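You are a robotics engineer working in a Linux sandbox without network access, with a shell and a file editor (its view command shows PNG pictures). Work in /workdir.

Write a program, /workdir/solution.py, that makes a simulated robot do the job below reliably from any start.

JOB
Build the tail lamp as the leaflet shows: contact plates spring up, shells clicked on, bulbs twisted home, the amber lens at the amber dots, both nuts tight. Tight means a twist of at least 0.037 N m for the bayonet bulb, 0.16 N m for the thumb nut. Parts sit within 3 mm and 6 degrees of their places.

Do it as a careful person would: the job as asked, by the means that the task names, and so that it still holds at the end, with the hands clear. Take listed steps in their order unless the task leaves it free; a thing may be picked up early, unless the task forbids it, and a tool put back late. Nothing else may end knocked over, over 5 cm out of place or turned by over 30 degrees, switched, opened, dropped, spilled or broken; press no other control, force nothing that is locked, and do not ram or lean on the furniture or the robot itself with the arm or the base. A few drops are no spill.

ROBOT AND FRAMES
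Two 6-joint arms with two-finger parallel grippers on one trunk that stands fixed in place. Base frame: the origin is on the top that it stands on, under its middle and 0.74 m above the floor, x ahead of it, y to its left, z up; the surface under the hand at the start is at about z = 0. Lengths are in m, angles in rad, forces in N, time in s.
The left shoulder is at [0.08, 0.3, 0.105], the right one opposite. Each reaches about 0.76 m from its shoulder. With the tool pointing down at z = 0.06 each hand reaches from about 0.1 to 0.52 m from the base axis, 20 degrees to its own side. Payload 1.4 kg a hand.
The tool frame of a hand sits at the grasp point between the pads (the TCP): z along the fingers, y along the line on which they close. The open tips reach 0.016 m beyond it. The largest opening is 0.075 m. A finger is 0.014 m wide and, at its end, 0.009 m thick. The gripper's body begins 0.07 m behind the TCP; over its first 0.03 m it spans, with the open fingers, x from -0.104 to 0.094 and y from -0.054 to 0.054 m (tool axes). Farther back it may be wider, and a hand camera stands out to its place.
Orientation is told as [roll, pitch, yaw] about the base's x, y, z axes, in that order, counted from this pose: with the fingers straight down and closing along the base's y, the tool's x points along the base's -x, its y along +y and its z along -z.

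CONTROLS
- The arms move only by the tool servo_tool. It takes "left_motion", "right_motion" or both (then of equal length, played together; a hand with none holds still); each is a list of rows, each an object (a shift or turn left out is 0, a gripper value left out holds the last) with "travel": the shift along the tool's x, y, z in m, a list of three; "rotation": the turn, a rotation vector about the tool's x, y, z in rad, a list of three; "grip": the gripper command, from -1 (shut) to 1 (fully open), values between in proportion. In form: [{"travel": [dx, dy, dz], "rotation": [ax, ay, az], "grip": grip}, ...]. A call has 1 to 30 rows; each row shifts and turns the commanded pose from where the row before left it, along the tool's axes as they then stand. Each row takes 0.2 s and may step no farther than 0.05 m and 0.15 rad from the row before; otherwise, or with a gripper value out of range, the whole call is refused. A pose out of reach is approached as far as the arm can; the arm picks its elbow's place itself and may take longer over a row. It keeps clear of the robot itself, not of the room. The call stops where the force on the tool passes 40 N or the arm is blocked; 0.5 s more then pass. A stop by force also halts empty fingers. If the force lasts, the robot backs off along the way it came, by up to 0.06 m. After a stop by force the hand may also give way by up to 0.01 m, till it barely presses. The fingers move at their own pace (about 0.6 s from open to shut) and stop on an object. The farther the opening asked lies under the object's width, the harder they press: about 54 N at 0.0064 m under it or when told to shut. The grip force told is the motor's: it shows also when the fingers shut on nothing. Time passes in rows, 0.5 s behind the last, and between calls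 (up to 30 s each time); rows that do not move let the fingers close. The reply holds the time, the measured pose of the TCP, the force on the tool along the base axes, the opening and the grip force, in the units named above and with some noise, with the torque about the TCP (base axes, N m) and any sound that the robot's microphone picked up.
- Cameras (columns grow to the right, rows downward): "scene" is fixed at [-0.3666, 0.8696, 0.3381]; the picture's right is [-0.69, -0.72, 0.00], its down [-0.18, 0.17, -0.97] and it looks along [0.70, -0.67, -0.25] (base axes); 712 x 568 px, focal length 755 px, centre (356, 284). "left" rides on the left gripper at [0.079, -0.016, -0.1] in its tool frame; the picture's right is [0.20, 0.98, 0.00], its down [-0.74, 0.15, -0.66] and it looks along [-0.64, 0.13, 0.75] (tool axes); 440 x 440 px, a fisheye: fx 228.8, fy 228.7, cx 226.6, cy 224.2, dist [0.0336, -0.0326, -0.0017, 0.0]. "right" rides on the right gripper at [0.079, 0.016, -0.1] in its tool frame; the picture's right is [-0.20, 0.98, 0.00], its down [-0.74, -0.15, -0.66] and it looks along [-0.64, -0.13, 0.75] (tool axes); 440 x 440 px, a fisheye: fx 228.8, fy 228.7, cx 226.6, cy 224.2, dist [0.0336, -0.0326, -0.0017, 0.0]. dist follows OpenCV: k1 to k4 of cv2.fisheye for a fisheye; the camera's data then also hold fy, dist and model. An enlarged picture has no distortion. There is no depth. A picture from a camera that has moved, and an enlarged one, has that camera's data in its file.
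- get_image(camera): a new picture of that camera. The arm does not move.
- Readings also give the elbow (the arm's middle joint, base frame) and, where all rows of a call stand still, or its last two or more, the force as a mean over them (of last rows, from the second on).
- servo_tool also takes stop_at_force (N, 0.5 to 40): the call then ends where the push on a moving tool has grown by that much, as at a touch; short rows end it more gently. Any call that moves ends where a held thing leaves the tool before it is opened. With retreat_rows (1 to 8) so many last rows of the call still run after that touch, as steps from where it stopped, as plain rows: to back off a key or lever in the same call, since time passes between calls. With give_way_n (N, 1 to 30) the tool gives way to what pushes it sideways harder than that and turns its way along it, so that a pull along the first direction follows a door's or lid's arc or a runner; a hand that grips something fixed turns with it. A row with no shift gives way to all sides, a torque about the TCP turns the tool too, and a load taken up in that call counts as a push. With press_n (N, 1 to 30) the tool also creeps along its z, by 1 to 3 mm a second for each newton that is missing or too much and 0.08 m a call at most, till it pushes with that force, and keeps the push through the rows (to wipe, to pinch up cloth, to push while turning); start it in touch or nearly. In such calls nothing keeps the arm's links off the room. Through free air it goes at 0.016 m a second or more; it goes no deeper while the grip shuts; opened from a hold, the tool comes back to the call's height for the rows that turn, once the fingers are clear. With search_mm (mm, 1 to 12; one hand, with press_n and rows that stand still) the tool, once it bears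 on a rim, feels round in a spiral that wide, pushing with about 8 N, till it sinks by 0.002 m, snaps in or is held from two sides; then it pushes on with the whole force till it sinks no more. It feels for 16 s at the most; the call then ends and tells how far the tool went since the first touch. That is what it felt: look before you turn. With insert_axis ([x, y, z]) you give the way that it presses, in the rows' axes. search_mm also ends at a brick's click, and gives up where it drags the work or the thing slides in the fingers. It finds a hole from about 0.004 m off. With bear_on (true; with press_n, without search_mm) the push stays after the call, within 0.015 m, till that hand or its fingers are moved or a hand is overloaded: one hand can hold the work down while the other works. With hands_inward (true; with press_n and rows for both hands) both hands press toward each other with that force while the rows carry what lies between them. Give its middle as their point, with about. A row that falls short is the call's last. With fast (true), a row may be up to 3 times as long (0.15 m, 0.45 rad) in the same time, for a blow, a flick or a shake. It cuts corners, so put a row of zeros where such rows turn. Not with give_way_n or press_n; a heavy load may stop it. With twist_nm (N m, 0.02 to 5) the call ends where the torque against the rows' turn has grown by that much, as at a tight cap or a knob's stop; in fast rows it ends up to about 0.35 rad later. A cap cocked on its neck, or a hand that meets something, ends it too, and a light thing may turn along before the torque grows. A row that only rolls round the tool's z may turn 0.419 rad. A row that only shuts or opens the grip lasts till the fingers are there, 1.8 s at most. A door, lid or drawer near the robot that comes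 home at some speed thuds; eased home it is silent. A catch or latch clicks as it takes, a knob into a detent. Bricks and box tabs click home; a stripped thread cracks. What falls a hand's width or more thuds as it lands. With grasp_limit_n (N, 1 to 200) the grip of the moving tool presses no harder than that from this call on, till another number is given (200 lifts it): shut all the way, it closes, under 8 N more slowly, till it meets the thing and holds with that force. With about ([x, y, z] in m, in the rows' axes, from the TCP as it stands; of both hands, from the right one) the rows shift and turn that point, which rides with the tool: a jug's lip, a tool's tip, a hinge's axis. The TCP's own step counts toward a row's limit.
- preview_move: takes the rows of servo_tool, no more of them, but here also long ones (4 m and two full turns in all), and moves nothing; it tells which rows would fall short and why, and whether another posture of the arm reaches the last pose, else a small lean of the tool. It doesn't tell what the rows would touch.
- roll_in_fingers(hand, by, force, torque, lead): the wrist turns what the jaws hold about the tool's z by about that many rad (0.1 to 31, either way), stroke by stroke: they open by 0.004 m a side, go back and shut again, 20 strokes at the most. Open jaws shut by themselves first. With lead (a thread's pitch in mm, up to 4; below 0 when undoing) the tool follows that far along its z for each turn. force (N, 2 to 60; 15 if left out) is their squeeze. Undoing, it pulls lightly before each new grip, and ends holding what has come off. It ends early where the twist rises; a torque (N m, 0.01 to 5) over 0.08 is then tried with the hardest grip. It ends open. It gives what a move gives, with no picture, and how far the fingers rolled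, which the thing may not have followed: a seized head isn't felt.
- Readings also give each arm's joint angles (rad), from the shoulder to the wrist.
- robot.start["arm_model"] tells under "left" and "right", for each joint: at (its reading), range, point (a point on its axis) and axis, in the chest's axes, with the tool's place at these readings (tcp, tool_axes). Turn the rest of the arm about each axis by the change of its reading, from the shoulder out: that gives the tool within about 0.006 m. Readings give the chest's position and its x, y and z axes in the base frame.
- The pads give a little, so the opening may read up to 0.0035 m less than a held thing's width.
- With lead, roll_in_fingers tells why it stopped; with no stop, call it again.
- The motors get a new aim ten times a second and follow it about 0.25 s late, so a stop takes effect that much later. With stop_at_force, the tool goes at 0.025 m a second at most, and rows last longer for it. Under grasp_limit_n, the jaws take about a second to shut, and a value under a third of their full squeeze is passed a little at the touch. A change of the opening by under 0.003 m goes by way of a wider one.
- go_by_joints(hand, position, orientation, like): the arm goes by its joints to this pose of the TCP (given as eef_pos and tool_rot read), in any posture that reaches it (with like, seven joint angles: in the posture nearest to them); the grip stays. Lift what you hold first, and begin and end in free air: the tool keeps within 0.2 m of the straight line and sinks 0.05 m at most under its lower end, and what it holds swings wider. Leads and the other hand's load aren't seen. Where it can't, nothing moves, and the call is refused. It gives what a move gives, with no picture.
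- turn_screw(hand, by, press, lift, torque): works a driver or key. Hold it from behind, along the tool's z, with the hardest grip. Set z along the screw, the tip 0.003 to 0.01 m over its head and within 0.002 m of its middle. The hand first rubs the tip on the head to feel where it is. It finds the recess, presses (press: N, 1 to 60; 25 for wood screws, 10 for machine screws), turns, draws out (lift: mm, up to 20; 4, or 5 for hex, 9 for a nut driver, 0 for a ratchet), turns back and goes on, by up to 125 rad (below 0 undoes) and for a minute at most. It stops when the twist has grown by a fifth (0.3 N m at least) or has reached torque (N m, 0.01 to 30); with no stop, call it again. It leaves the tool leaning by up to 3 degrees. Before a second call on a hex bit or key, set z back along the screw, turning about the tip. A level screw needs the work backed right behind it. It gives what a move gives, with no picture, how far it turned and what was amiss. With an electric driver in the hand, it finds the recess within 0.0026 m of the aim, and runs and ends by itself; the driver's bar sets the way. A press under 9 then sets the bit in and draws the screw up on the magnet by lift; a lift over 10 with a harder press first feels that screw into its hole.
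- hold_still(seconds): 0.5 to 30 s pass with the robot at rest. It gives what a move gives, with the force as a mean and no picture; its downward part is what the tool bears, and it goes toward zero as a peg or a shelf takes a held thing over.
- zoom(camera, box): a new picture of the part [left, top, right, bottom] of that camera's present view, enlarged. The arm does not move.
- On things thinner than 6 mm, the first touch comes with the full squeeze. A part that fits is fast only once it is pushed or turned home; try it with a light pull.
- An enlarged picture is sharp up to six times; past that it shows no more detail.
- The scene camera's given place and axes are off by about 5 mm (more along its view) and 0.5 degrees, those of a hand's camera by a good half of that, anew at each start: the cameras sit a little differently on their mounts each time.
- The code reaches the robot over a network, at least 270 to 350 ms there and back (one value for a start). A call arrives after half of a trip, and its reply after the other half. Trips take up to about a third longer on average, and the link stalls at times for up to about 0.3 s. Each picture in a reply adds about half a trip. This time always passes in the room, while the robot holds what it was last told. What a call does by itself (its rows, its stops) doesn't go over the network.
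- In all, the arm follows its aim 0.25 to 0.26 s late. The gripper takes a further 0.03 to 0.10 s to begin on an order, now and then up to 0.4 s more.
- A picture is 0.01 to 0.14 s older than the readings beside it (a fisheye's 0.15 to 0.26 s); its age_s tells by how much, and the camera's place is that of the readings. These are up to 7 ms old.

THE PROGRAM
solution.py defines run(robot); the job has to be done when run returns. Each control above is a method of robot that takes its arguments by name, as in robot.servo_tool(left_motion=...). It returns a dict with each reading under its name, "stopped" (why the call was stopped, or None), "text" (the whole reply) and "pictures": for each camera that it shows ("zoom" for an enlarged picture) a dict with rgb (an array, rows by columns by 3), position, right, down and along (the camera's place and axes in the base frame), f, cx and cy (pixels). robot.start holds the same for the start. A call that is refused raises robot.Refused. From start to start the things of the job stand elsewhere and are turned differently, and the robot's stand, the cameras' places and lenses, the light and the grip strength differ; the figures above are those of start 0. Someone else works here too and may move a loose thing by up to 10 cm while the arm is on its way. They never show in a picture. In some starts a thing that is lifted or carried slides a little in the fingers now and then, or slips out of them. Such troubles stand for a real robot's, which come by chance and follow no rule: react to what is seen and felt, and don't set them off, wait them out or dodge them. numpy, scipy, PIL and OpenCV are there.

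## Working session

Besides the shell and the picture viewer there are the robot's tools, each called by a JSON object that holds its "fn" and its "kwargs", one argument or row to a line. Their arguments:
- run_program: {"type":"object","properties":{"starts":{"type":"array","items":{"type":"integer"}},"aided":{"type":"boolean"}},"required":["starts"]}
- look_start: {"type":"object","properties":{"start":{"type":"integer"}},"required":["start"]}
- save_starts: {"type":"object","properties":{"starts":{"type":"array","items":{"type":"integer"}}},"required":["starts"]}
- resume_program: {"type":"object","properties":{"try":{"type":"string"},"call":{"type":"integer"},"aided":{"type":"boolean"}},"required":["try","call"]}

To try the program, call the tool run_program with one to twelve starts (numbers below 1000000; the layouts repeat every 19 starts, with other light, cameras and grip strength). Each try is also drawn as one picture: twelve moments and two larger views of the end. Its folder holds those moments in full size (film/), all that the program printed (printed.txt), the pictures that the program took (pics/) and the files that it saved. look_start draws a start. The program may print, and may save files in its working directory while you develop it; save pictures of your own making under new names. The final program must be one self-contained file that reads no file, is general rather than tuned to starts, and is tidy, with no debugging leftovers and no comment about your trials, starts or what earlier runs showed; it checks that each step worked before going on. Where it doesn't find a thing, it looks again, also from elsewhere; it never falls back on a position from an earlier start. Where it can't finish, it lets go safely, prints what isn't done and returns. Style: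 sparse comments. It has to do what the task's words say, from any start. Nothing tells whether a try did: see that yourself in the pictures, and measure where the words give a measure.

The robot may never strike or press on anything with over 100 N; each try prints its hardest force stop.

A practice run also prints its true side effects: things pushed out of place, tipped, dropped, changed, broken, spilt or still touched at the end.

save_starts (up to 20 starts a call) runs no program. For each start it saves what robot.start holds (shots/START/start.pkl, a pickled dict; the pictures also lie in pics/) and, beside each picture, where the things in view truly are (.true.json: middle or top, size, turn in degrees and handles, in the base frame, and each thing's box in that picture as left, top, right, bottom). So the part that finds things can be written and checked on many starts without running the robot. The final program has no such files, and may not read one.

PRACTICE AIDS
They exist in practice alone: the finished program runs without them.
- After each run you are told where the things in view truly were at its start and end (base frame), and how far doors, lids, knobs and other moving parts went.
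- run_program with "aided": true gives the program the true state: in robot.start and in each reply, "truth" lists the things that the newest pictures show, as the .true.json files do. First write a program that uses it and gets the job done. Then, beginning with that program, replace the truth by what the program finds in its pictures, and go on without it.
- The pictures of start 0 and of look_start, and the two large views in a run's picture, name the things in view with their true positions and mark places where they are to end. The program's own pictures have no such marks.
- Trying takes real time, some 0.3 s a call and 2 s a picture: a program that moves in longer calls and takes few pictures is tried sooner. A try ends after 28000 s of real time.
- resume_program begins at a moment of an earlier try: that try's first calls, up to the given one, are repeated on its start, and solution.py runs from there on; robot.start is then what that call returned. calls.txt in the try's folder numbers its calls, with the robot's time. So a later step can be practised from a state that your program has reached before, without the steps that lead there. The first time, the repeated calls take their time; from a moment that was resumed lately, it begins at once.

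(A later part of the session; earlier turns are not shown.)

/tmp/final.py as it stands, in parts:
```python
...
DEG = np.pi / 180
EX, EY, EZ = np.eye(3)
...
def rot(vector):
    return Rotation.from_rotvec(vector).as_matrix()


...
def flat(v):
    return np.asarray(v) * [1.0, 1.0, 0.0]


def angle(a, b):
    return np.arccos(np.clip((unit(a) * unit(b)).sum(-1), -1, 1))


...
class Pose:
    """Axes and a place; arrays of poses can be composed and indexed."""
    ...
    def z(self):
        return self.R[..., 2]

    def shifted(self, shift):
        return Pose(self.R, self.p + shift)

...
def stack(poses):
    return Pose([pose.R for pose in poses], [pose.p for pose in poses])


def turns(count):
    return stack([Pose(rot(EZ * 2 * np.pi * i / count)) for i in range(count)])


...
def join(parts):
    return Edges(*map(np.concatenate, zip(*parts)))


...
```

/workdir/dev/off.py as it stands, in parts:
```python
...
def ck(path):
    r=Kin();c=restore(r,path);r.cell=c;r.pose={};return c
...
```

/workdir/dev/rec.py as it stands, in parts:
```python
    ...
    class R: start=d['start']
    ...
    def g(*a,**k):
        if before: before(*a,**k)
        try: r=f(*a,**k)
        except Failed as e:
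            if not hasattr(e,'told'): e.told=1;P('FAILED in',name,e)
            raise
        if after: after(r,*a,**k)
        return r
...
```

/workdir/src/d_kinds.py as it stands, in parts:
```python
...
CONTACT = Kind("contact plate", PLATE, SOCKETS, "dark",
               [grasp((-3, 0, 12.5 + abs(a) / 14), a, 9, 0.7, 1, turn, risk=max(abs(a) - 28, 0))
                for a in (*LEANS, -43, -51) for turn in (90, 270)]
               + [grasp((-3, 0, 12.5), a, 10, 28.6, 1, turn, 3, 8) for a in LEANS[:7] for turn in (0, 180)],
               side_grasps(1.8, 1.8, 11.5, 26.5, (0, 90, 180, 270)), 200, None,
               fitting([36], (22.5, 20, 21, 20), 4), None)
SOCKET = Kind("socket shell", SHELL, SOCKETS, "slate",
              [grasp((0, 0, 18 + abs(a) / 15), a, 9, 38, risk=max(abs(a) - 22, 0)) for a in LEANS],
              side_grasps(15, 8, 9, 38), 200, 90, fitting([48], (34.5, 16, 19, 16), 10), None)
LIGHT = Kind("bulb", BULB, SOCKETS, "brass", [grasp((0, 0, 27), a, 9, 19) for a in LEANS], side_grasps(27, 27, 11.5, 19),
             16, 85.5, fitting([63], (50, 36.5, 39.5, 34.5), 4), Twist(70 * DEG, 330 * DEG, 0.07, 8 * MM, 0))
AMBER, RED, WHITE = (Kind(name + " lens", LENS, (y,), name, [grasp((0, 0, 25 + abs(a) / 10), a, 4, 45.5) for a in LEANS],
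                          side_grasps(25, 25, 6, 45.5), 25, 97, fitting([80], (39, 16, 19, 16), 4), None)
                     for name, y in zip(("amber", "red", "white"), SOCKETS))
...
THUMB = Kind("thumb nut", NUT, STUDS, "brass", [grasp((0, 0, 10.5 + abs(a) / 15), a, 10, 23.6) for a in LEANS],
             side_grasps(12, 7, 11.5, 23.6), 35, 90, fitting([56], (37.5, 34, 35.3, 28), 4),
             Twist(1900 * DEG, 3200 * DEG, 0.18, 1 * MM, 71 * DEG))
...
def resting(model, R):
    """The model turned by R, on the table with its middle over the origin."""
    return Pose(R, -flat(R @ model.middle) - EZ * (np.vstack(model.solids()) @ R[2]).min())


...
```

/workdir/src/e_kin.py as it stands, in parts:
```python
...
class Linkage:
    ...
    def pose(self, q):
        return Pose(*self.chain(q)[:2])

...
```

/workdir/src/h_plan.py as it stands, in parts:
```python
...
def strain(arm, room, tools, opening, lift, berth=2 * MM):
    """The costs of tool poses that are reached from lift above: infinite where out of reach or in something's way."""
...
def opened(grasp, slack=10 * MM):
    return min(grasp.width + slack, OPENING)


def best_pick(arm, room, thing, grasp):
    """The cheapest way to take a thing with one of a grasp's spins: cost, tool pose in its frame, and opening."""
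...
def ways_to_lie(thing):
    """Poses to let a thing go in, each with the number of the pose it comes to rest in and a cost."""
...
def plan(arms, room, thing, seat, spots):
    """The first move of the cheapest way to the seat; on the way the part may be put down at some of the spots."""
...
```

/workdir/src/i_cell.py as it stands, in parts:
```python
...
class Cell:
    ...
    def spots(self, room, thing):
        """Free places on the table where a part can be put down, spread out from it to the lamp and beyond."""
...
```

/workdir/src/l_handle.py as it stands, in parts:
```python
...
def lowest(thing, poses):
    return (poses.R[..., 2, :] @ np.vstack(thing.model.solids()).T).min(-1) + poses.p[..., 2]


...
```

```bash
cd /workdir; cat src/l_handle.py; cat src/i_cell.py
```

```text
# ---------------------------------------------------------------- handling parts

# The least push (N) that the joints' friction does not account for.
TOUCH = 7


def above(arm, tool, height):
    """The pose over a tool pose at which the hand and its load are at a height."""
    return arm.belief.tool(arm.hand, arm.raised(tool, height, arm.body()))


def holds(arm, width):
    return arm.held is not None and abs(arm.opening + 1.5 * MM - width) < 4 * MM


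def take(cell, thing, move, lift):
    arm, name = move.arm, thing.kind.name
    cell.engage(arm)
    thing.tried.append((arm.hand, (thing.pose @ move.hold).R))
    arm.travel(above(arm, thing.pose @ move.hold, thing.top + 0.015), move.opening)
    if not sight_thing(arm, thing, 15 * MM) and not sight_thing(arm, thing, 35 * MM, 0.6):
        raise Failed(f"the {name} is not where it was")
    tool = thing.pose @ move.hold
    up = unit(EZ - tool.R[:, 1] * tool.R[2, 1])
    arm.line(tool.shifted(up * (10 * MM + max(thing.top - tool(EZ * 0.016)[2] - 0.015, 0))), step=8 * MM)
    if not sight_thing(arm, thing, 5 * MM):
        raise Failed(f"the {name} is not where it was")
    tool = thing.pose @ move.hold
    arm.line(tool.shifted(up * 5 * MM), tool, step=5 * MM)
    if norm(tool.minus(arm.tool)[:3]) > 1.5 * MM and arm.push < TOUCH:
        arm.line(tool)
    if arm.push >= TOUCH:
        arm.relax()
        arm.line(arm.tool.shifted(up * MM), free=False)
    arm.grip(move.grasp.width - 10 * MM if thing.kind is FRAME else 0, grasp_limit_n=thing.kind.squeeze)
    arm.held, arm.grasp = thing, move.hold.inv
    if holds(arm, move.grasp.width):
        if not lift:
            return
        arm.line(arm.tool.shifted(EZ * 0.022), step=6 * MM)
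        if sight_held(arm) and norm((arm.grasp @ move.hold).p) < 9 * MM:
            thing.tried = []
            return
        arm.line(tool.shifted(EZ * 2 * MM), step=6 * MM, free=False)
    arm.held, thing.pose = None, tool @ move.hold.inv
    raise Failed(f"the fingers missed the {name}")


def let_go(arm, thing):
    """Opens the hand a little and lifts it clear of a thing."""
    arm.held, width = None, arm.opening
    try:
        arm.grip(min(width + 14 * MM, OPENING))
    except Failed:
        arm.grip(min(width + 9 * MM, OPENING))
    arm.line(above(arm, arm.tool, thing.top + 0.012), step=8 * MM)


def lowest(thing, poses):
    return (poses.R[..., 2, :] @ np.vstack(thing.model.solids()).T).min(-1) + poses.p[..., 2]


def landing(arm, room, goals, costs=0.0):
    """The easiest of some poses to let the held thing go in, tipped if the hand has no room otherwise; or None."""
    thing, tips = arm.held, np.array([0, 8, -8, 16, -16, 24, -24, 32, -32])
    tips = tips[np.abs(tips) * DEG < np.arctan2(2 * thing.model.radius, thing.model.height) / 2]
    tipped = goals @ arm.grasp.inv @ stack([Pose(rot(EY * a * DEG)) for a in tips])[:, None] @ arm.grasp
    tipped.p[..., 2] += lowest(thing, goals) - lowest(thing, tipped)
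    tools = (tipped @ arm.grasp.inv).shifted(EZ * 2 * MM)
    costs = costs + np.abs(tips)[:, None] + strain(arm, room, tools, arm.opening + 10 * MM, 0.018, -2 * MM)
    return tipped[np.unravel_index(np.argmin(costs), costs.shape)] if np.isfinite(costs.min()) else None


def put_down(arm, goal, hold):
    """Sets the held thing down at a goal that was planned for a hold, from which it may since have swung."""
    thing, room = arm.held, arm.cell.room(arm.held)

    def tool(height):
        pose = landing(arm, room, stack([goal])) or goal @ hold @ arm.grasp
        return pose.shifted(EZ * (height + lowest(thing, goal) - lowest(thing, pose))) @ arm.grasp.inv
    arm.travel(tool(0.02))
    sight_held(arm, known=True)
    if lowest(thing, goal) > 3 * MM and not thing.upright:
        arm.line(tool(0.0), step=5 * MM)
    else:
        arm.line(tool(6 * MM), step=5 * MM)
        arm.press(3, 0.012)
    thing.pose, thing.sure = arm.tool @ arm.grasp, False
    let_go(arm, thing)


def put_aside(cell, arm):
    """Sets the held thing down at the handiest free place, upright if it is nearly so."""
    thing, room = arm.held, cell.room(arm.held)
    way = resting(thing.model, np.eye(3) if thing.upright else thing.pose.R)
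    goals = [Pose(spin.R, spot) @ way for spot in cell.spots(room, thing) for spin in turns(12)]
    goal = goals and landing(arm, room, stack(goals), 5 * norm(stack(goals).p - thing.pose.p))
    if not goal:
        raise Failed(f"there is no place for the {thing.kind.name}")
    put_down(arm, goal, arm.grasp.inv)


def recover(cell, thing, move, origin, seat):
    """After a mishap: leaves the hand empty and clear, and the thing to be looked at anew."""
    arm = move.arm
    if holds(arm, move.grasp.width):
        thing.pose = arm.tool @ arm.grasp
        if thing.partly_in(seat):
            return let_go(arm, thing)
    thing.sure = thing.seat is not None
    for back in (False, True):
        if holds(arm, move.grasp.width) and (thing.kind is not CONTACT or sight_held(arm)):
            thing.pose = arm.tool @ arm.grasp
            with contextlib.suppress(Failed):
                return put_down(arm, origin, move.hold) if back else put_aside(cell, arm)
    if arm.held:
        thing.pose = Pose(p=flat(arm.tool(arm.grasp.p))) if thing.kind is not FRAME else arm.tool @ arm.grasp
        if holds(arm, move.grasp.width) and thing.kind is not CONTACT:
            arm.press(3, 0.06)
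    let_go(arm, thing)


# ---------------------------------------------------------------- the robot and its table

GROUND = np.dstack([Room.CORNER + np.dstack(np.meshgrid(*map(np.arange, Room.SHAPE[::-1]))) * Room.CELL, np.zeros(Room.SHAPE)])


class Cell:
    def __init__(self, robot):
        start = robot.start
        links = {hand: Linkage(start["arm_model"][hand], np.array(start["chest position"])) for hand in HANDS}
        mounts = {hand: read_pose(start, hand).inv @ View(start["pictures"][hand]).told for hand in HANDS}
        self.robot, self.belief, self.things = robot, Calibration(links, mounts), []
        self.clicked = dict.fromkeys(SOCKET.places, False)
        self.arms = [Arm(self, hand, start) for hand in HANDS]
        self.fixtures, self.bare = np.zeros(Room.SHAPE, np.float32), np.zeros(Room.SHAPE, bool)
        self.robot_parts = [spokes(16) * 0.065 + EZ * 0.04, spokes(16) * 0.04 + EZ]
        for link in links.values():
            self.robot_parts += [link.base + spokes(16) * 0.045 + EZ * 0.13, link.base + block((-42, -106, 0), (42, 106, 28))]

    def call(self, name, **arguments):
        try:
            reply = getattr(self.robot, name)(**arguments)
        except self.robot.Refused as refusal:
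            raise Failed(f"a call was refused: {refusal}") from refusal
        for arm in self.arms:
            arm.update(reply)
        self.listen(" ".join(re.findall(r"heard: (.*)", reply["text"])))
        return reply

    def listen(self, heard):
        """A shell snaps as it goes on and pops as it comes off; it is the one nearest to the hand at work."""
        for sound in re.findall(r"\b(snap|pop)\b", heard):
            hand = min(self.arms, key=lambda arm: arm.parked).tool.p
            self.clicked[min(SOCKET.places, key=lambda y: norm(self.seat(SOCKET, y).p - hand))] = sound == "snap"

    def span(self):
        """The range of y that the arms keep to: their own places and the work round the jig."""
        return min(self.belief.lamp().p[1] - 0.62, -0.45), max(self.belief.lamp().p[1] + 0.65, 0.45)

    def is_spurious(self, thing):
        """Whether a thing was seldom seen and the job has no part of its colour left over for it."""
        alike = [other for other in self.things if other.kind.shade == thing.kind.shade and other.votes > thing.votes]
        return thing.votes < 0.5 and len(alike) >= sum(len(kind.places) for kind in KINDS if kind.shade == thing.kind.shade)

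    def room(self, without=None):
        heights, lamp = self.fixtures.copy(), self.belief.lamp()
        if without is not None:
            heights[Room.under(without.middle + spokes(12) * min(without.model.radius + 6 * MM, 0.04)) & (heights < 0.02)] = 0
        low, high = self.span()
        heights[(GROUND[..., 1] < low) | (GROUND[..., 1] > high + 0.1)] = 1
        solids = [lamp(block((-52, -165, 0), (52, 165, 8))), lamp(block((-29, -140, 0), (29, 140, 15.5)))]
        solids += [lamp(block((-3, y - 3, 0), (3, y + 3, 37))) for y in STUDS]
        for thing in self.things:
            if thing is not without and not self.is_spurious(thing):
                solids += [thing.pose(solid) for solid in thing.model.solids()]
        for corners in solids + self.robot_parts:
            Room.add(heights, corners)
        return Room(heights)

    def seat(self, kind, y):
        return self.belief.lamp() @ Pose(p=[0, y * MM, kind.fitting.rest])

    def spots(self, room, thing):
        """Free places on the table where a part can be put down, spread out from it to the lamp and beyond."""
        if thing.kind is FRAME:
            return np.zeros((0, 3))
        free = np.minimum(cv2.distanceTransform(np.uint8(self.bare), cv2.DIST_L2, 5) * Room.CELL, room.field[0])
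        reach = np.min([norm(GROUND - arm.link.base) for arm in self.arms], 0)
        worth = np.minimum(free - thing.model.radius, 0.045) * (reach > 0.19) * (reach < 0.5) * (GROUND[..., 0] > 0.12)
        worth -= 0.03 * np.minimum(norm(GROUND - thing.middle), norm(GROUND - self.belief.lamp().p)) * (worth > 0)
        spots = []
        while worth.max() > 0.012 and len(spots) < (40 if thing.upright else 14):
            spots.append(GROUND.reshape(-1, 3)[worth.argmax()])
            worth[norm(GROUND - spots[-1]) < (0.04 if thing.upright else 0.08)] = 0
        return np.array(spots).reshape(-1, 3)

    def viewpoint(self, target, distance, used=()):
        """An arm and a pose with a clear view of a point, from another side than the camera places used."""
        room, choices = self.room(), []
        for arm in self.arms:
            out = unit(flat(target - arm.link.base))
            tools, costs = [], []
            for turn, lean, ahead in itertools.product(range(-105, 106, 35), range(-20, 61, 10), (0.0, 0.4)):
                R = rot(EZ * np.arctan2(out[1], out[0])) @ rot(-EY * lean * DEG) @ rot(EZ * turn * DEG) @ TOOL_DOWN
                tool = Pose(R, target - R @ unit([0.2 - ahead, 0, 1]) * distance)
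                sight = target - tool(self.belief.mounts[arm.hand].p)
                repeat = sum(4 * np.exp(-(angle(sight, target - place) / 0.5) ** 2) for place in used)
                tools.append(tool)
                costs.append(((angle(sight, -EZ) - 0.55) / 0.3) ** 2 + (turn / 90) ** 2 + ahead + repeat
                             + 100 * max(0.08 - tool.p[2], 0) + 3 * norm(flat(target - arm.link.base)) + 0.3 * arm.parked)
            costs = costs + strain(arm, room, stack(tools), OPENING, 0)
            choices.append((costs.min(), arm, tools[np.argmin(costs)]))
        cost, arm, tool = min(choices, key=lambda choice: choice[0])
        if np.isinf(cost):
            raise Failed("a place cannot be looked at")
        return arm, tool

    def park(self, arm):
        """Folds an arm up, swung as far from the other one as there is room."""
        side, (low, high) = np.sign(arm.link.base[1]), self.span()
        room = min(arm.link.base[1] - low if side < 0 else high - arm.link.base[1], 0.4)
        swing = np.arcsin(np.clip((room - 0.1) / 0.3, 0, 0.95))
        arm.travel(self.belief.tool(arm.hand, np.r_[side * swing, np.radians([-10, 99, 90, 0, 0])]), OPENING)
        arm.parked = True

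    def engage(self, arm):
        """Makes way for an arm."""
        for other in self.arms:
            if other is not arm and not other.parked:
                self.park(other)
        arm.parked = False
```

View /workdir/runs/040_start131/film.png

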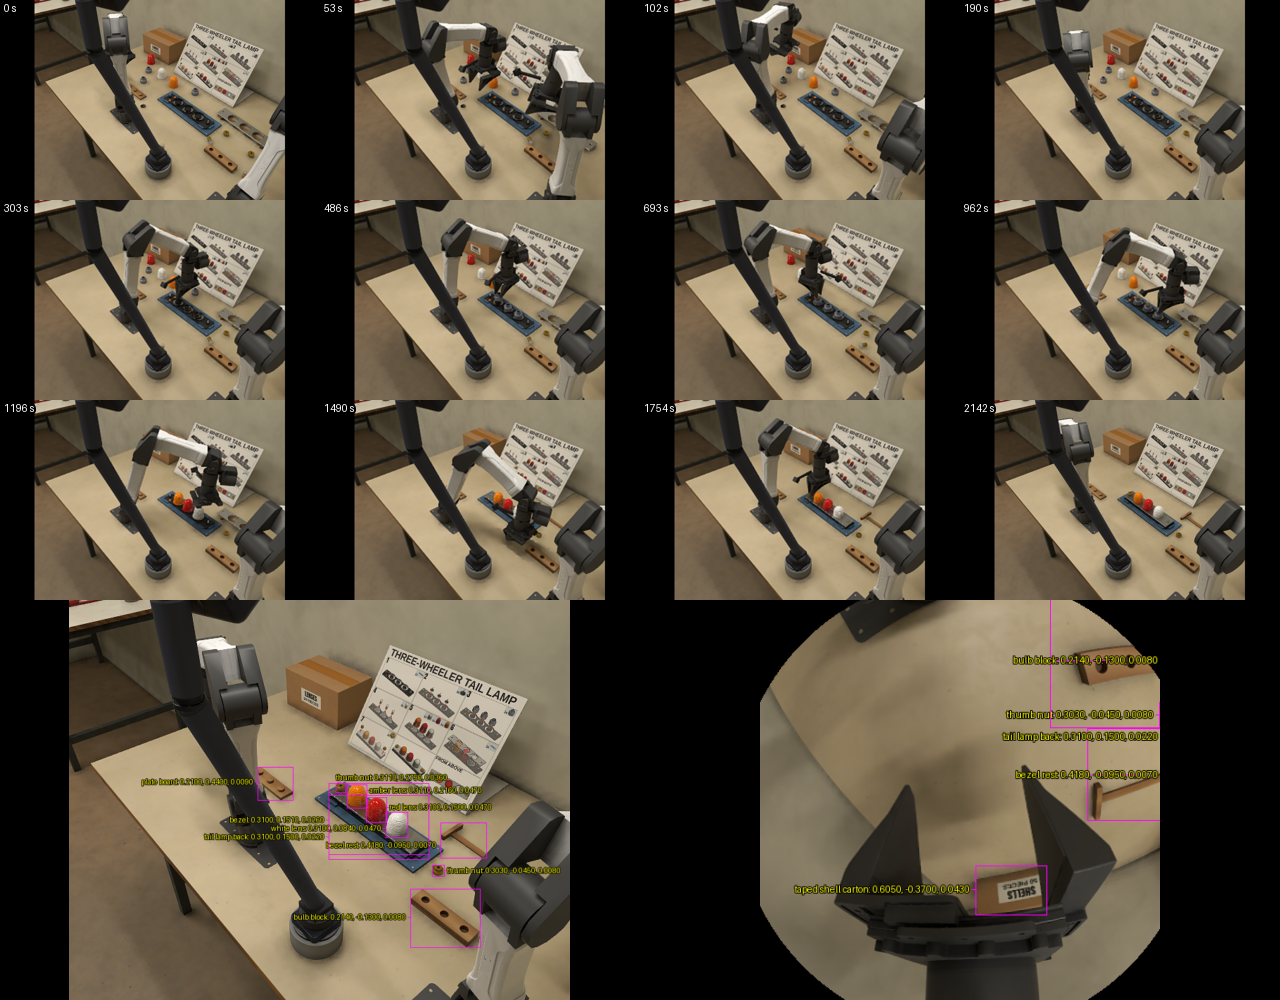

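```bash
cd /workdir; ls runs/040_start131/*.pkl; cat src/k_examine.py; ls dev | tr '\n' ' '; grep -l "restore(" dev/*.py | tr '\n' ' '
```

```text
runs/040_start131/ck_bezel0.pkl
runs/040_start131/ck_bulb-66.pkl
runs/040_start131/ck_bulb0.pkl
runs/040_start131/ck_bulb66.pkl
runs/040_start131/ck_first.pkl
runs/040_start131/ck_lens-66.pkl
runs/040_start131/ck_lens0.pkl
runs/040_start131/ck_lens66.pkl
runs/040_start131/ck_nut125.pkl
runs/040_start131/ck_plate-66.pkl
runs/040_start131/ck_plate0.pkl
runs/040_start131/ck_plate66.pkl
runs/040_start131/ck_shell-66.pkl
runs/040_start131/ck_shell0.pkl
runs/040_start131/ck_shell66.pkl
runs/040_start131/ck_survey.pkl
# ---------------------------------------------------------------- recognising a part from close by

def shaded(view, table, place):
    """The table's colour round a place that may lie in shadow."""
    u = view.pixels(flat(place) + spokes(24) * 0.022)
    light, blue, green = (sample(view.log, u[view.shows(u)]).reshape(-1, 3) @ TINT.T - table).T
    bare = (np.abs(blue) < 0.13) & (np.abs(green) < 0.05) & (light > -1)
    return table + EX * np.clip(np.median(light[bare]) + 0.15, -0.45, 0) if bare.sum() > 4 else table


def plate_guesses(view, dark, place):
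    """The poses that put three of a contact plate's rivets on copper spots and explain its black disc best."""
    size = view.scale(place) * MM
    inside = cv2.morphologyEx(np.uint8(dark & (view.hidden == 0)), cv2.MORPH_OPEN, disc(1.5 * size))
    inside = cv2.erode(cv2.dilate(inside, disc(9 * size)), disc(11 * size))
    warmth = (view.smooth[..., 0] - view.smooth[..., 2]) * inside
    copper = cv2.GaussianBlur(warmth, (0, 0), 1.2 * size) - cv2.GaussianBlur(warmth, (0, 0), 2.6 * size)
    spots = np.argwhere((copper == cv2.dilate(copper, disc(6 * size))) & (copper > 0.5))[:, ::-1]
    spots = spots[norm(spots - view.pixels(place)) < 18 * size]
    spots = spots[np.argsort(-copper[spots[:, 1], spots[:, 0]])[:6]]
    if len(spots) < 3:
        return []
    frame = turn_onto(EZ, place - view.pose.p)
    rays = view.rays(spots) @ frame
    seen = np.array(list(itertools.combinations(rays[:, :2] / rays[:, 2:], 3)))
    triples = np.array(list(itertools.permutations(PLATE.rivets * MM + EZ, 3)))
    affine = np.linalg.solve(triples[:, None], seen).reshape(-1, 3, 2)
    _, stretch, axes = np.linalg.svd(affine[:, :2].transpose(0, 2, 1))
    distance = 1 / stretch[:, :1]
    slant = axes[:, 1] * np.sqrt(1 - (stretch[:, 1:] * distance) ** 2 + 1e-9)
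    xy = np.concatenate([np.dstack([affine[:, :2] * distance[..., None], k * slant]) for k in (-1, 1)])
    R = frame @ np.dstack([xy[:, 0], xy[:, 1], np.cross(xy[:, 0], xy[:, 1])])
    face = view.pose.p + np.tile(np.c_[affine[:, 2] * distance, distance], (2, 1)) @ frame.T
    up = R[..., 2] @ frame[:, 2] < 0
    poses = Pose(R, face - R[..., 2] * 4 * MM * up[:, None])

    def seen_at(image, points, origins):
        return sample(np.float32(image), view.pixels(points * MM @ R.transpose(0, 2, 1) + origins[:, None])).mean(1)
    score = (2 * seen_at(np.clip(copper / copper.max() * 2, -1, 1), PLATE.rivets, face) + seen_at(dark, spokes(24) * 12, face)
             - seen_at(dark, spokes(24) * 16, poses.p + R[..., 2] * 2 * MM) - (np.abs(face[:, 2] - 0.012) > 0.03))
    guesses = []
    for i in np.argsort(-score)[:80]:
        if len(guesses) < 14 and all(norm(poses[i].minus(other)[3:]) > 10 * DEG for other in guesses):
            guesses.append(poses[i])
    return guesses + [Pose(turn_onto(pose.z, EZ) @ pose.R, pose.p) for pose in guesses if pose.z[2] > 0.8][:3]


def round_guesses(view, kind, place, floors):
    """The poses in which a turned part may stand or lie, at some heights, where a blob of its colour is seen."""
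    lying = [spin.R @ rot(EY * kind.lying * DEG) for spin in turns(24)]
    poses = [resting(kind.model, R).shifted(EZ * floor) for R in [np.eye(3), rot(EX * np.pi)] + lying for floor in floors]
    coloured = EZ * 9 * MM if kind is LIGHT else kind.model.middle
    return [pose.shifted(flat(view.on_plane(view.pixels(place), pose(coloured)[2]) - pose(coloured))) for pose in poses]


def merit(fit):
    return fit.count * (1.5 - 0.5 / max(fit.share, 0.01)) * (1.25 if fit.pose.z[2] > 0.7 else 1)


def recognise(view, table, blob, floors):
    """The kind and the fit that explain a close view of a blob best."""
    size = view.scale(blob.place) * MM
    if blob.shade == CONTACT.shade:
        guesses = plate_guesses(view, shades(view, shaded(view, table, blob.place))["dark"], blob.place)
        for _ in range(2):
            fits = [(CONTACT, fit_edges([view], PLATE, pose, spread(8 * MM, 10 * DEG), 1.5 * size)) for pose in guesses]
            guesses = [fit.pose for _, fit in sorted(fits, key=lambda pair: -merit(pair[1]))[:6]]
    else:
        guesses = [(kind, pose) for kind in KINDS if kind.shade == blob.shade
                   for pose in round_guesses(view, kind, blob.place, floors)]
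        scores = [slide_edges(view, kind.model, pose, 9 * size, 0.6 * size)[1] + (pose.z[2] > 0.9) for kind, pose in guesses]
        fits = []
        for kind, pose in [guesses[i] for i in np.argsort(scores)[::-1][:6]]:
            sway = 1 * DEG + 6 * DEG * EZ * (abs(pose.z[2]) < 0.9)
            fits.append((kind, locate(view, kind.model, pose, spread([0.01, 0.01, 0.004], sway), 0.01, 0.012)))
    return max(fits, key=lambda pair: merit(pair[1]), default=(None, Fit(None, 0.0, 0, None)))


def sight_thing(arm, thing, across, least=0.42, askew=False):
    """Looks closely at a thing that lies where it is believed, give or take across, and corrects its pose."""
    view = arm.unblocked(arm.look() if thing.kind is FRAME else arm.zoom(thing.points, across + 4 * MM), thing)
    doubt = arm.belief.doubt(arm.belief.slopes(arm.hand, view.q, lambda x: thing.pose))
    tilt = (0.5 if thing.pose.z[2] > 0.999 and not askew else 3) * DEG
    spin = (0.5 if isinstance(thing.model, Round) and thing.upright else 6) * DEG
    doubt += np.diag([across, across, max((3 if askew else 1.5) * MM, across / 6), tilt, tilt, spin]) ** 2
    fit = locate(view, thing.model, thing.pose, np.linalg.inv(doubt), across, 2 * np.sqrt(doubt[2, 2]))
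    if fit.share > least:
        thing.pose = fit.pose
    return fit.share > least


def sight_held(arm, view=None, known=False):
    """Measures how the held thing sits in the fingers, between which it may have slid or swung; a globe also rolls.
    Among the lenses too little of the bezel shows to tell a slide."""
    thing = arm.held
    thing.pose = arm.tool @ arm.grasp
    view = arm.unblocked(view or (arm.look() if thing.kind is FRAME else arm.zoom(thing.points, 9 * MM)), thing)
    tool, pinch, rolls = arm.belief.tool(arm.hand, view.q), Pose(p=EZ * 9 * MM), thing.kind is LIGHT

    def fit(turn, slide, swing, across, deep):
        pose, tilt = tool @ pinch @ Pose(rot(np.radians(turn))) @ pinch.inv @ arm.grasp, swing if rolls else 1 * DEG
        at_pinch = np.kron(np.eye(2), tool.R.T)
        at_pinch[:3, 3:] = tool.R.T @ np.cross(tool(pinch.p) - pose.p, np.eye(3))
        prior = at_pinch.T @ spread([slide, 0.7 * MM, slide], [tilt, swing, tilt]) @ at_pinch
        return locate(view, thing.model, pose, prior, across, deep)
    best = fit(np.zeros(3), (1 if known else 2.5) * MM, (1.5 if known else 2.5) * DEG, 4 * MM, 4 * MM)
    if best.share < 0.6 or thing.kind is FRAME:
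        swings = [0, -5, 5, -10, 10, -18, 18] + [-28, 28, -40, 40] * (thing.kind is not FRAME)
        slide = (1 if known and thing.kind is FRAME and thing.pose.p[2] < FRAME.fitting.rim else 5) * MM
        for turn in [EY * a for a in swings] + [(a, b, 0) for a in (-8, 8, -16, 16) for b in (0, -12, 12)] * rolls:
            other = fit(turn, slide, 4 * DEG, 3 * MM + 1.4 * slide, slide * (not any(turn)))
            if other.count > 1.1 * best.count and other.share > best.share:
                best = other
    if best.share > 0.35:
        arm.grasp, thing.pose = tool.inv @ best.pose, best.pose
    return best.share > 0.35


def unclaimed_blobs(cell, arm, view, thing):
    """Blobs of a thing's colour near where it was that are no other thing's, the nearest first."""
    def claimed(blob):
        gap = min(norm(flat(blob.place - thing.middle)), 0.03)
        return any(norm(flat(blob.place - other.middle)) < gap for other in cell.things
                   if other.kind.shade == blob.shade and other is not thing)
    masks = shades(view, shaded(view, arm.table, thing.middle) if thing.kind is CONTACT else arm.table)
    found = [blob for blob in blobs(view, masks) if blob.shade == thing.kind.shade
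             and norm(blob.place - thing.middle) < 0.14 and plausible(cell, blob.shade, blob.place) and not claimed(blob)]
    return sorted(found, key=lambda blob: norm(blob.place - thing.middle))


def on_jig(cell, place):
    return (np.abs(cell.belief.lamp().inv(place)[:2]) < (0.065, 0.18)).all()


def examine(cell, thing):
    """Looks at a thing, from several sides if need be, till its kind and pose are sure; forgets it if they are not."""
    used, thing.sure = [], False
    for _ in range(3 if thing.votes > 0.4 else 1):
        arm, tool = cell.viewpoint(thing.middle, 0.08, used)
        cell.engage(arm)
        used.append(tool(arm.belief.mounts[arm.hand].p))
        with contextlib.suppress(Failed):
            arm.travel(tool, OPENING)
        if thing.kind is FRAME:
            thing.sure = sight_thing(arm, thing, 0.03, 0.55)
        else:
            found = unclaimed_blobs(cell, arm, arm.unblocked(arm.look(), thing), thing)[:2]
            shade, raised = thing.kind.shade, on_jig(cell, thing.middle)
            if (raised or thing.kind is CONTACT) and not any(norm(flat(blob.place - thing.middle)) < 0.015 for blob in found):
                found.insert(0, Blob(shade, flat(thing.middle) + EZ * (BLOBS[shade][2] + 19 * raised) * MM, 0.0))
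            for blob in found:
                view = arm.zoom(blob.place[None], np.hypot(thing.model.radius, thing.model.height / 2) + 0.012)
                floors = (0.004, 0.017, 0.032) if on_jig(cell, blob.place) else (0,)
                kind, fit = recognise(arm.unblocked(view, thing), arm.table, blob, floors)
                if fit.share > 0.5:
                    thing.kind, thing.pose, thing.sure = kind, fit.pose, True
                    break
        if thing.sure:
            if angle(thing.pose.z, EZ) < 6 * DEG:
                thing.pose.R = turn_onto(thing.pose.z, EZ) @ thing.pose.R
            thing.votes = 1.0
            return
    cell.things.remove(thing)
bias.py dv.py e1.py e2.py e3.py e4.py e5.py fits.pkl g.pkl geo0.py kin0.py lib0.py m1.py m10.py m100.py m101.py m102.py m103.py m104.py m105.py m11.py m12.py m13.py m14.py m15.py m16.py m17.py m18.py m19.py m2.py m20.py m21.py m22.py m23.py m24.py m25.py m26.py m27.py m28.py m3.py m30.py m31.py m32.py m33.py m34.py m35.py m36.py m37.py m38.py m39.py m4.py m40.py m41.py m42.py m43.py m44.py m45.py m46.py m47.py m48.py m49.py m5.py m50.py m51.py m6.py m60.py m61.py m62.py m63.py m64.py m65.py m66.py m67.py m68.py m69.py m7.py m70.py m71.py m72.py m73.py m74.py m75.py m8.py m80.py m81.py m82.py m83.py m84.py m85.py m9.py m90.py m91.py m92.py m93.py m94.py m95.py m96.py m97.py m98.py m99.py mock.py names.py off.py p30.py p31.py p32.py p33.py p34.py p35.py p36.py p37.py p38.py p39.py p40.py p41.py p42.py p43.py p44.py p45.py p46.py pose6.pkl rec.py s0.py s1.py strokes.py sub.py t1.py track.py v1.py x1.py x10.py x11.py x12.py x13.py x14.py x2.py x24.py x25.py x26.py x27.py x28.py x29.py x3.py x30.py x31.py x32.py x34.py x4.py x40.py x5.py x6.py x7.py x8.py x9.py dev/off.py dev/rec.py dev/x10.py dev/x14.py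 dev/x2.py dev/x3.py dev/x4.py dev/x5.py dev/x6.py dev/x7.py dev/x8.py dev/x9.py 
```

```bash
cd /workdir; cat dev/off.py; cat dev/m101.py | head -30; grep -n "def turns" -A6 src/a_base.py; grep -n "NUT =" -B1 -A4 src/c_models.py
```

```text
# offline: cell from a checkpoint with a kinematic robot
exec(open('/workdir/dev/dv.py').read())
import os
os.makedirs('/tmp/off',exist_ok=True);os.chdir('/tmp/off')
_r=open('/workdir/dev/rec.py').read();N=[0];SC=np.array([MM]*3+[DEG]*3)
exec(_r[_r.index('def restore'):_r.index('def wrap')])
class Kin:
    class Refused(Exception): pass
    def __init__(s): s.trail=[];s.t=0
    def servo_tool(s,**k):
        h='left' if 'left_motion' in k else 'right';a=s.cell.arms[HANDS.index(h)];p=s.pose.setdefault(h,a.aim);w=a.opening
        for row in k[h+'_motion']:
            p=p@Pose(rot(row['rotation']),row['travel']);s.trail.append((h,a.link.joints(p.R,p.p)))
            if 'grip' in row: w=(row['grip']+1)/2*.075
        s.pose[h]=p
        return {'t':0,'stopped':None,'text':'',h+'_eef_pos':p.p,h+'_tool_rot':Rotation.from_matrix(p.R@TOOL_DOWN).as_euler('xyz'),h+'_grip_width':w,h+'_joint angles':[0]*7,h+'_wrist_force':[0]*3,h+'_ft_torque':[0]*3}
def ck(path):
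    r=Kin();c=restore(r,path);r.cell=c;r.pose={};return c
def put_at(cell,run,n,hand):
    v=pic(run,n);a=cell.arms[HANDS.index(hand)];a.is_at(v.told@cell.belief.mounts[hand].inv);a.aim=a.read;v.q,v.hand,v.opening=a.q,hand,a.opening;v.pose=cell.belief.camera(hand,a.q);return a,v
def show_trail(c,a,without=None):
    room=c.room(without)
    for h,q in c.robot.trail:
        pts=c.belief.tool(h,q)(a.body());i=room.gaps(pts).argmin();print(np.round(np.degrees(q)),'tcp',np.round(c.belief.tool(h,q).p*1000),'gap %.0f'%(room.gaps(pts).min()*1000),np.round(pts[i]*1000),'wr %.0f'%(room.wrist_gaps(a.link,q)*1000))
def show_room(cell,out='/tmp/a.png',without=None,pts=None,box=(0,.75,-.8,.8)):
    room=cell.room(without);h=np.zeros(Room.SHAPE)
    for k in range(len(room.field)): h[room.field[k]<=0]=k+1
    im=cv2.applyColorMap(np.uint8(np.sqrt(h/30)*255),cv2.COLORMAP_VIRIDIS)[...,::-1].copy();im[cell.bare&(h==0)]=(200,200,200)
    if pts is not None: im[Room.index(np.array(pts))]=(255,0,0)
    (x0,y0),(x1,y1)=np.int32(Room.cells(np.array([[box[0],box[2]],[box[1],box[3]]])));im=im[y0:y1,x0:x1].transpose(1,0,2)[::-1,::-1]
    Image.fromarray(cv2.resize(im,None,fx=2,fy=2,interpolation=cv2.INTER_NEAREST)).save(out)
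NAMED={'bulb contact plate':CONTACT,'socket shell':SOCKET,'bayonet bulb':LIGHT,'amber lens':AMBER,'red lens':RED,'white lens':WHITE,'bezel':FRAME,'thumb nut':THUMB}
def start(st): return pickle.load(open(f'/workdir/shots/{st}/start.pkl','rb'))
def truth(st):
    seen={}
    for f in glob.glob(f'/workdir/shots/{st}/**/*.true.json',recursive=True):
        d=json.load(open(f))
        for t in (d['things'] if isinstance(d,dict) else d): seen[(t['name'],*t.get('centre',t.get('top',())))]=t
    return list(seen.values())
s=open('/workdir/dev/m100.py').read();exec(s[:s.index('for run in sys.argv')])
run='037_start88';c=ck(run+'/ck_bulb-66.pkl');t=[t for t in c.things if t.kind is AMBER][0];t.sure=True
a,v=put_at(c,run,387,'left');a.opening=.0444;a.held=t
d=pickle.load(open(f'/workdir/runs/{run}/fit/387_lens.pkl','rb'));t.pose=Pose(d[2],d[3]);a.grasp=a.tool.inv@t.pose
q0=a.q;put_at(c,run,389,'left');T=a.tool;T=T.shifted(c.seat(AMBER,66).p+EZ*.064-(T@a.grasp).p);a.q=q0
print(go(a,T))
put_at(c,run,399,'left');G=a.tool;put_at(c,run,393,'left');print(go(a,G))
put_at(c,run,393,'left');body=a.body();room=c.room(t);print(np.vstack(BULB.solids())[:,2].max(),len(a.body())-len(hull(.04)),[len(s) for s in LENS.solids()])
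for dr,h in itertools.product((0,.5),(.075,.1,.13)):
    p=a.route(G,h,body,dr);pts=np.array([a.belief.tool(a.hand,q)(body) for q in p]);way=np.r_[0,np.cumsum(norm(np.diff(flat(pts[:,0]),axis=0)))]
    g=np.min([room.gaps(pts).min(1),room.wrist_gaps(a.link,p),a.link.elbow_room(p,a.opening)],0)
    print(dr,h,' '.join('%d/%d:%d'%(w*1000,P[:,2].min()*1000,x*1000) for w,x,P in zip(way,g,pts)))
97:def turns(count):
98-    return stack([Pose(rot(EZ * 2 * np.pi * i / count)) for i in range(count)])
99-
100-
```

```bash
cd /workdir; grep -n "^NUT" -A3 src/c_models.py; cat > dev/m106.py <<'EOF'
exec(open('/workdir/dev/off.py').read())
c=ck('040_start131/ck_nut125.pkl');t=[t for t in c.things if t.kind is THUMB and t.seat is None][0]
print(t.pose.p*1000,t.pose.R)
seat=c.seat(THUMB,-125)
R0=rot(EX*np.pi)
for yaw in range(0,180,30):
    t.pose=Pose(rot(EZ*yaw*DEG)@R0,[.298,-.0486,.0148]);t.sure=True
    room=c.room(t);spots=c.spots(room,t)
    picks=[(best_pick(a,room,t,g)[0],a.hand[0],int(angle((t.pose@g.pose).z,-EZ)/DEG)) for a in c.arms for g in t.kind.side_grasps]
    m=plan(c.arms,room,t,seat,spots)
    print(yaw,len(spots),'picks',sum(np.isfinite(p[0]) for p in picks),sorted(picks)[:3],'plan %.1f'%m.cost,m.arm.hand,int(angle((t.pose@m.hold).z,-EZ)/DEG),m.goal.p*1000,int(angle(m.goal.z,EZ)/DEG))
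EOF
time python3 dev/m106.py
```

```text
[298.62 -48.6   15.01] [[ 1.   -0.01 -0.01]
 [-0.01 -1.   -0.01]
 [-0.01  0.01 -1.  ]]
0 14 picks 8 [(np.float64(2.0281327378313216), 'r', 0), (np.float64(2.0281327378313216), 'r', 0), (np.float64(2.033656690487679), 'r', 20)] plan inf left 179 [303.98  23.73  28.  ] 0
30 14 picks 13 [(np.float64(2.003192171039578), 'r', 20), (np.float64(2.00341141420913), 'r', 36), (np.float64(2.132351240365901), 'l', 20)] plan inf left 179 [303.98  23.73  28.  ] 0
60 14 picks 10 [(np.float64(0.29234022952614597), 'r', 20), (np.float64(0.29248917602345115), 'r', 36), (np.float64(0.8467528954993158), 'l', 36)] plan inf left 179 [303.98  23.73  28.  ] 0
90 14 picks 6 [(np.float64(0.07666713866878568), 'r', 20), (np.float64(0.14633718970867565), 'r', 36), (np.float64(0.1790474200858032), 'l', 0)] plan inf left 179 [303.98  23.73  28.  ] 0
120 14 picks 12 [(np.float64(0.29151512800955653), 'l', 20), (np.float64(0.3761312829942075), 'r', 20), (np.float64(0.3953780462104257), 'r', 36)] plan inf left 179 [303.98  23.73  28.  ] 0
150 14 picks 12 [(np.float64(1.4990832375417156), 'l', 20), (np.float64(1.5849990047242906), 'r', 20), (np.float64(2.008487561059032), 'l', 36)] plan inf left 179 [303.98  23.73  28.  ] 0
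real	0m44.369s
user	0m42.566s
sys	0m1.312s
```

```bash
cd /workdir; grep -n "NUT" src/c_models.py; grep -n "class Round" -A32 src/c_models.py; cat > dev/m107.py <<'EOF'
exec(open('/workdir/dev/off.py').read())
c=ck('040_start131/ck_nut125.pkl');t=[t for t in c.things if t.kind is THUMB and t.seat is None][0]
seat=c.seat(THUMB,-125)
t.pose=Pose(rot(EZ*90*DEG)@rot(EX*np.pi),[.298,-.0486,.0148]);t.sure=True
room=c.room(t);spots=c.spots(room,t)
ways,lands,extra=ways_to_lie(t)
print(np.round(spots*1000).astype(int).tolist())
places = stack([Pose(p=spot) for spot in spots])[:, None] @ turns(18) @ ways[:, None, None]
for g in t.kind.side_grasps:
    o=[]
    for a in c.arms:
        h=strain(a,room,places@g.pose,opened(g),.02).reshape(len(lands),-1).min(1)
        o.append((best_pick(a,room,t,g)[0],*h))
    o=np.min(o,0)
    if np.isfinite(o).any(): print(int(round(angle(g.pose.z,-EZ)/DEG)),np.round(g.pose.z,1),np.round(g.pose.R[:,0],1),np.round(o,1))
EOF
time python3 dev/m107.py
```

```text
219:PLATE, NUT, BEZEL, LAMP = Plate(), Nut(), Bezel(), Lamp()
11:class Round(Model):
12-    """A turned part: its outer profile as (radius, height) pairs from the foot up, and the circles that show."""
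13-
14-    def __init__(self, profile, circles, bore=(0, 0), change=ANY, scale=1.0):
15-        self.radii, self.heights = np.array(profile, float).T * MM
16-        self.radius, self.height = self.radii.max(), self.heights[-1]
17-        self.middle, self.scale = EZ * self.height / 2, scale
18-        self.circles, self.bore, self.change = circles, np.array(bore) * MM, np.array(change)
19-
20-    def contains(self, points):
21-        r, z = norm(points[..., :2]), points[..., 2]
22-        solid = r < np.interp(z, self.heights, self.radii, left=0, right=0) - 0.15 * MM
23-        return solid & ~((r < self.bore[0] + 0.15 * MM) & (z > self.bore[1]))
24-
25-    def sides(self, eye):
26-        r, z = self.radii + self.rough, self.heights
27-        parts = []
28-        for r0, z0, r1, z1 in zip(r, z, r[1:], z[1:]):
29-            if z1 - z0 < 0.2 * MM:
30-                continue
31-            slope = (r1 - r0) / (z1 - z0)
32-            cosine = (r0 + slope * (eye[2] - z0)) / (norm(eye[:2]) + 1e-9)
33-            if abs(cosine) >= 1:
34-                continue
35-            count = int(np.hypot(r1 - r0, z1 - z0) / self.radius * 10) + 1
36-            for sign in (-1, 1):
37-                t = np.arctan2(eye[1], eye[0]) + sign * np.arccos(cosine)
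38-                out = np.array([np.cos(t), np.sin(t), 0])
39-                parts.append(line((out * r0 + EZ * z0) / MM, (out * r1 + EZ * z1) / MM, count, out - slope * EZ))
40-        return parts
41-
42-    def rims(self, eye):
43-        """The stretches of the profile's corners that lie on the outline."""
[[279, -108, 0], [195, 150, 0], [195, 69, 0], [270, -249, 0], [306, 378, 0], [348, -273, 0], [501, -129, 0], [261, 558, 0], [183, 585, 0], [327, 606, 0], [177, -9, 0], [135, -123, 0], [252, 639, 0], [288, -327, 0]]
35 [ 0.6  0.  -0.8] [-0.8  0.  -0.6] [inf  0. inf inf inf]
35 [-0.6  0.  -0.8] [ 0.8 -0.  -0.6] [inf  0. inf inf inf]
38 [ 0.6 -0.  -0.8] [ 0.8 -0.   0.6] [inf inf inf inf 0.3]
38 [ 0.6  0.  -0.8] [-0.8  0.  -0.6] [inf  0. inf inf inf]
38 [-0.6  0.  -0.8] [ 0.8 -0.  -0.6] [inf  0. inf inf inf]
41 [ 0.7 -0.  -0.8] [ 0.8 -0.   0.7] [inf inf inf 0.5 0. ]
41 [ 0.7  0.  -0.8] [-0.8  0.  -0.7] [inf 0.1 inf inf inf]
41 [-0.7  0.  -0.8] [ 0.8 -0.  -0.7] [inf 0.1 inf inf inf]
44 [ 0.7 -0.  -0.7] [ 0.7 -0.   0.7] [inf inf inf 0.1 0. ]
44 [ 0.7  0.  -0.7] [-0.7  0.  -0.7] [inf 0.1 inf inf inf]
44 [-0.7  0.  -0.7] [ 0.7 -0.  -0.7] [inf 0.1 inf inf inf]
47 [ 0.7 -0.  -0.7] [ 0.7 -0.   0.7] [inf inf inf 0.1 0. ]
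47 [ 0.7  0.  -0.7] [-0.7  0.  -0.7] [inf 0.1 inf inf 1.8]
47 [-0.7  0.  -0.7] [ 0.7 -0.  -0.7] [inf 0.1 inf inf inf]
50 [ 0.8 -0.  -0.6] [ 0.6 -0.   0.8] [inf inf inf 0.1 0. ]
50 [ 0.8  0.  -0.6] [-0.6  0.  -0.8] [inf 0.8 inf inf 0.8]
50 [-0.8  0.  -0.6] [ 0.6 -0.  -0.8] [inf 0.8 inf inf inf]
53 [ 0.8 -0.  -0.6] [ 0.6 -0.   0.8] [inf inf inf 0.1 0. ]
53 [ 0.8  0.  -0.6] [-0.6  0.  -0.8] [inf inf inf inf 0.5]
56 [ 0.8 -0.  -0.6] [ 0.6 -0.   0.8] [inf inf inf  0.  0.]
56 [ 0.8  0.  -0.6] [-0.6  0.  -0.8] [inf inf inf inf 0.3]
59 [ 0.9 -0.  -0.5] [ 0.5 -0.   0.9] [inf inf inf  0.  0.]
59 [ 0.9  0.  -0.5] [-0.5  0.  -0.9] [inf inf inf inf 0.2]
65 [ 0.9 -0.  -0.4] [ 0.4 -0.   0.9] [inf inf inf  0.  0.]
65 [ 0.9  0.  -0.4] [-0.4  0.  -0.9] [inf inf inf 0.7 0.1]
75 [ 1.  -0.  -0.3] [ 0.3 -0.   1. ] [inf inf inf  0.  0.]
75 [ 1.   0.  -0.3] [-0.3  0.  -1. ] [inf inf inf 0.1 0. ]
85 [ 1.  -0.  -0.1] [ 0.1 -0.   1. ] [inf inf inf  0.  0.]
85 [ 1.   0.  -0.1] [-0.1  0.  -1. ] [inf inf inf  0.  0.]
95 [ 1.  -0.   0.1] [-0.1  0.   1. ] [inf inf inf  0.  0.]
95 [1.  0.  0.1] [ 0.1  0.  -1. ] [inf inf inf  0.  0.]
105 [ 1.  -0.   0.3] [-0.3  0.   1. ] [inf inf inf 0.1 0. ]
105 [1.  0.  0.3] [ 0.3  0.  -1. ] [inf inf inf  0.  0.]
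115 [ 0.9 -0.   0.4] [-0.4  0.   0.9] [inf inf inf 0.7 0.1]
115 [0.9 0.  0.4] [ 0.4  0.  -0.9] [inf inf inf  0.  0.]
120 [ 0.9 -0.   0.5] [-0.5  0.   0.9] [inf inf inf 1.7 0.2]
120 [0.9 0.  0.5] [ 0.5  0.  -0.9] [inf inf inf  0.  0.]
123 [ 0.8 -0.   0.5] [-0.5  0.   0.8] [inf inf inf inf 0.3]
123 [0.8 0.  0.5] [ 0.5  0.  -0.8] [inf inf inf  0.  0.]
126 [ 0.8 -0.   0.6] [-0.6  0.   0.8] [inf inf inf inf 0.4]
126 [0.8 0.  0.6] [ 0.6  0.  -0.8] [inf inf inf  0.  0.]
129 [ 0.8 -0.   0.6] [-0.6  0.   0.8] [inf inf inf inf 0.7]
129 [0.8 0.  0.6] [ 0.6  0.  -0.8] [inf inf inf 0.1 0. ]
132 [ 0.7 -0.   0.7] [-0.7  0.   0.7] [inf inf inf inf 1.1]
132 [0.7 0.  0.7] [ 0.7  0.  -0.7] [inf inf inf 0.1 0. ]
135 [0.7 0.  0.7] [ 0.7  0.  -0.7] [inf inf inf 0.1 0. ]
138 [0.7 0.  0.7] [ 0.7  0.  -0.7] [inf inf inf 0.3 0. ]
141 [0.6 0.  0.8] [ 0.8  0.  -0.6] [inf inf inf inf 0.2]
144 [-0.6  0.   0.8] [0.8 0.  0.6] [inf inf 0.1 inf inf]
144 [ 0.6 -0.   0.8] [-0.8  0.   0.6] [0.1 inf 0.1 inf inf]
144 [0.6 0.  0.8] [ 0.8  0.  -0.6] [inf inf inf inf 1.2]
160 [-0.3  0.   0.9] [0.9 0.  0.3] [inf inf  0. inf inf]
160 [ 0.3 -0.   0.9] [-0.9  0.   0.3] [0.1 inf 0.  inf inf]
160 [0.3 0.  0.9] [ 0.9  0.  -0.3] [inf inf 0.6 inf inf]
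160 [-0.3  0.   0.9] [-0.9  0.  -0.3] [inf inf 0.6 inf inf]
180 [-0.  0.  1.] [1. 0. 0.] [0.2 inf 0.  inf inf]
180 [ 0. -0.  1.] [-1.  0.  0.] [0.8 inf 0.  inf inf]
180 [0. 0. 1.] [ 1.  0. -0.] [0.2 inf 0.  inf inf]
180 [-0.  0.  1.] [-1.  0. -0.] [0.8 inf 0.  inf inf]
real	0m7.220s
user	0m6.531s
sys	0m0.346s
```

```bash
cd /workdir; grep -n "class Nut" -A22 src/c_models.py; grep -nE "^(SHELL|BULB|LENS|STUD) =" -A3 src/c_models.py; cat > dev/m108.py <<'EOF'
exec(open('/workdir/dev/off.py').read())
c=ck('040_start131/ck_nut125.pkl');t=[t for t in c.things if t.kind is THUMB and t.seat is None][0]
c.things=[t]
room=c.room(t)
for kind in (THUMB,SOCKET,LIGHT,RED,CONTACT):
  if len(sys.argv)>1 and kind.name.split()[-1] not in sys.argv: continue
  for name,R in (('down',rot(EX*np.pi)),('lying',rot(EY*(kind.lying or 90)*DEG))):
    if kind is LIGHT and name=='down' or kind is CONTACT and name=='lying': continue
    t.kind=kind;seat=c.seat(kind,kind.places[-1])
    t.pose=Pose(rot(EZ*1.5),[.30,-.27,0])@resting(kind.model,R);t.sure=True
    spots=c.spots(room,t)[:5];o=[]
    for step in range(5):
        m=plan(c.arms,room,t,seat,spots)
        o.append('%.1f %s lean %d>%d tilt %d z %.0f%s'%(m.cost,m.arm.hand[0],angle((t.pose@m.hold).z,-EZ)/DEG,angle((m.goal@m.hold).z,-EZ)/DEG,angle(m.goal.z,EZ)/DEG,lowest(t,m.goal)*1000,' F'*m.final))
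        if m.final or not np.isfinite(m.cost): break
        t.pose=m.goal.shifted(-EZ*lowest(t,m.goal))
        if t.upright or kind is CONTACT and t.pose.z[2]>0: t.pose=Pose(p=flat(t.pose.p))
    print(kind.name,name,' | '.join(o),flush=True)
EOF
time python3 dev/m108.py
```

```text
72:class Nut(Round):
73-    """The thumb nut: smooth for the search, and with its 24 teeth at a phase in each of its details."""
74-    TOOTH = 0.25
75-
76-    def __init__(self, phase=None):
77-        super().__init__([(7.7, 0), (7.7, 3.7), (11.12, 3.71), (11.12, 14.86)],
78-                         [(3.35, 0), (7.7, 0), (11.12, 3.71), (11.12, 14.86), (3.35, 14.86)], (3.35, 0))
79-        self.phase = phase
80-        if phase is None:
81-            self.rough, self.details = self.TOOTH * MM, [Nut(k * np.pi / 3) for k in range(6)]
82-
83-    def edges(self, eye):
84-        edges = super().edges(eye)
85-        if self.phase is None:
86-            return edges
87-        out = unit(flat(edges.points))
88-        beat = 24 * np.arctan2(out[:, 1:2], out[:, :1]) + self.phase
89-        rim = (norm(edges.points[:, :2]) > 11 * MM) * np.cross(out, edges.tangents)[:, 2]
90-        tooth = out * rim[:, None] * self.TOOTH * MM * 2 / np.pi
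91-        return edges._replace(points=edges.points + tooth * np.sign(rim)[:, None] * np.arcsin(np.sin(beat)),
92-                              tangents=unit(edges.tangents + tooth * np.sign(np.cos(beat)) * 24 / self.radius))
93-
94-
211:SHELL = Round([(18.5, 0), (19, 0.5), (19, 19.75), (17.2, 22.1), (10.5, 22.11), (10.5, 33.7)],
212-              [(19, 0.5), (19, 19.75), (17.2, 22.1), (10.5, 33.7), (8.05, 32.7)], bore=(9, 20), scale=0.987)
213:LENS = Round([(26, 0), (26, 6.9), (23.07, 6.91), (22.58, 34), (21.27, 40), (19.95, 45), (17.2, 50), (14.5, 54),
214-              (10.2, 57.5), (5.7, 60), (0, 61.2)], [(26, 0), (26, 6.9)], scale=1.005)
215:BULB = Round([(6.3, 0), (7.5, 0.8), (7.5, 17.8), (7.2, 18.3)]
216-             + [(9.57 * np.cos(t), 27 + 9.57 * np.sin(t)) for t in np.radians([-20, 0, 20, 40, 60, 80, 90])],
217-             [(7.5, 0.8), (7.5, 17.8)])
218:STUD = Round([(3, 28), (3, 36.5), (2.5, 37)], [(2.5, 37)])
219-PLATE, NUT, BEZEL, LAMP = Plate(), Nut(), Bezel(), Lamp()
220-
221-
thumb nut down inf l lean 179>0 tilt 0 z 28 F
thumb nut lying inf l lean 89>0 tilt 0 z 28 F
socket shell down inf l lean 179>0 tilt 0 z 16 F
socket shell lying 8.5 l lean 53>37 tilt 0 z -0 | 0.4 r lean 10>10 tilt 0 z 16 F
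bulb lying 7.3 l lean 47>38 tilt 0 z -0 | 0.5 l lean 0>0 tilt 0 z 34 F
red lens down inf l lean 179>0 tilt 0 z 16 F
red lens lying inf l lean 96>0 tilt 0 z 16 F
contact plate down inf l lean 179>0 tilt 0 z 20 F
real	0m53.647s
user	0m49.951s
sys	0m0.410s
```

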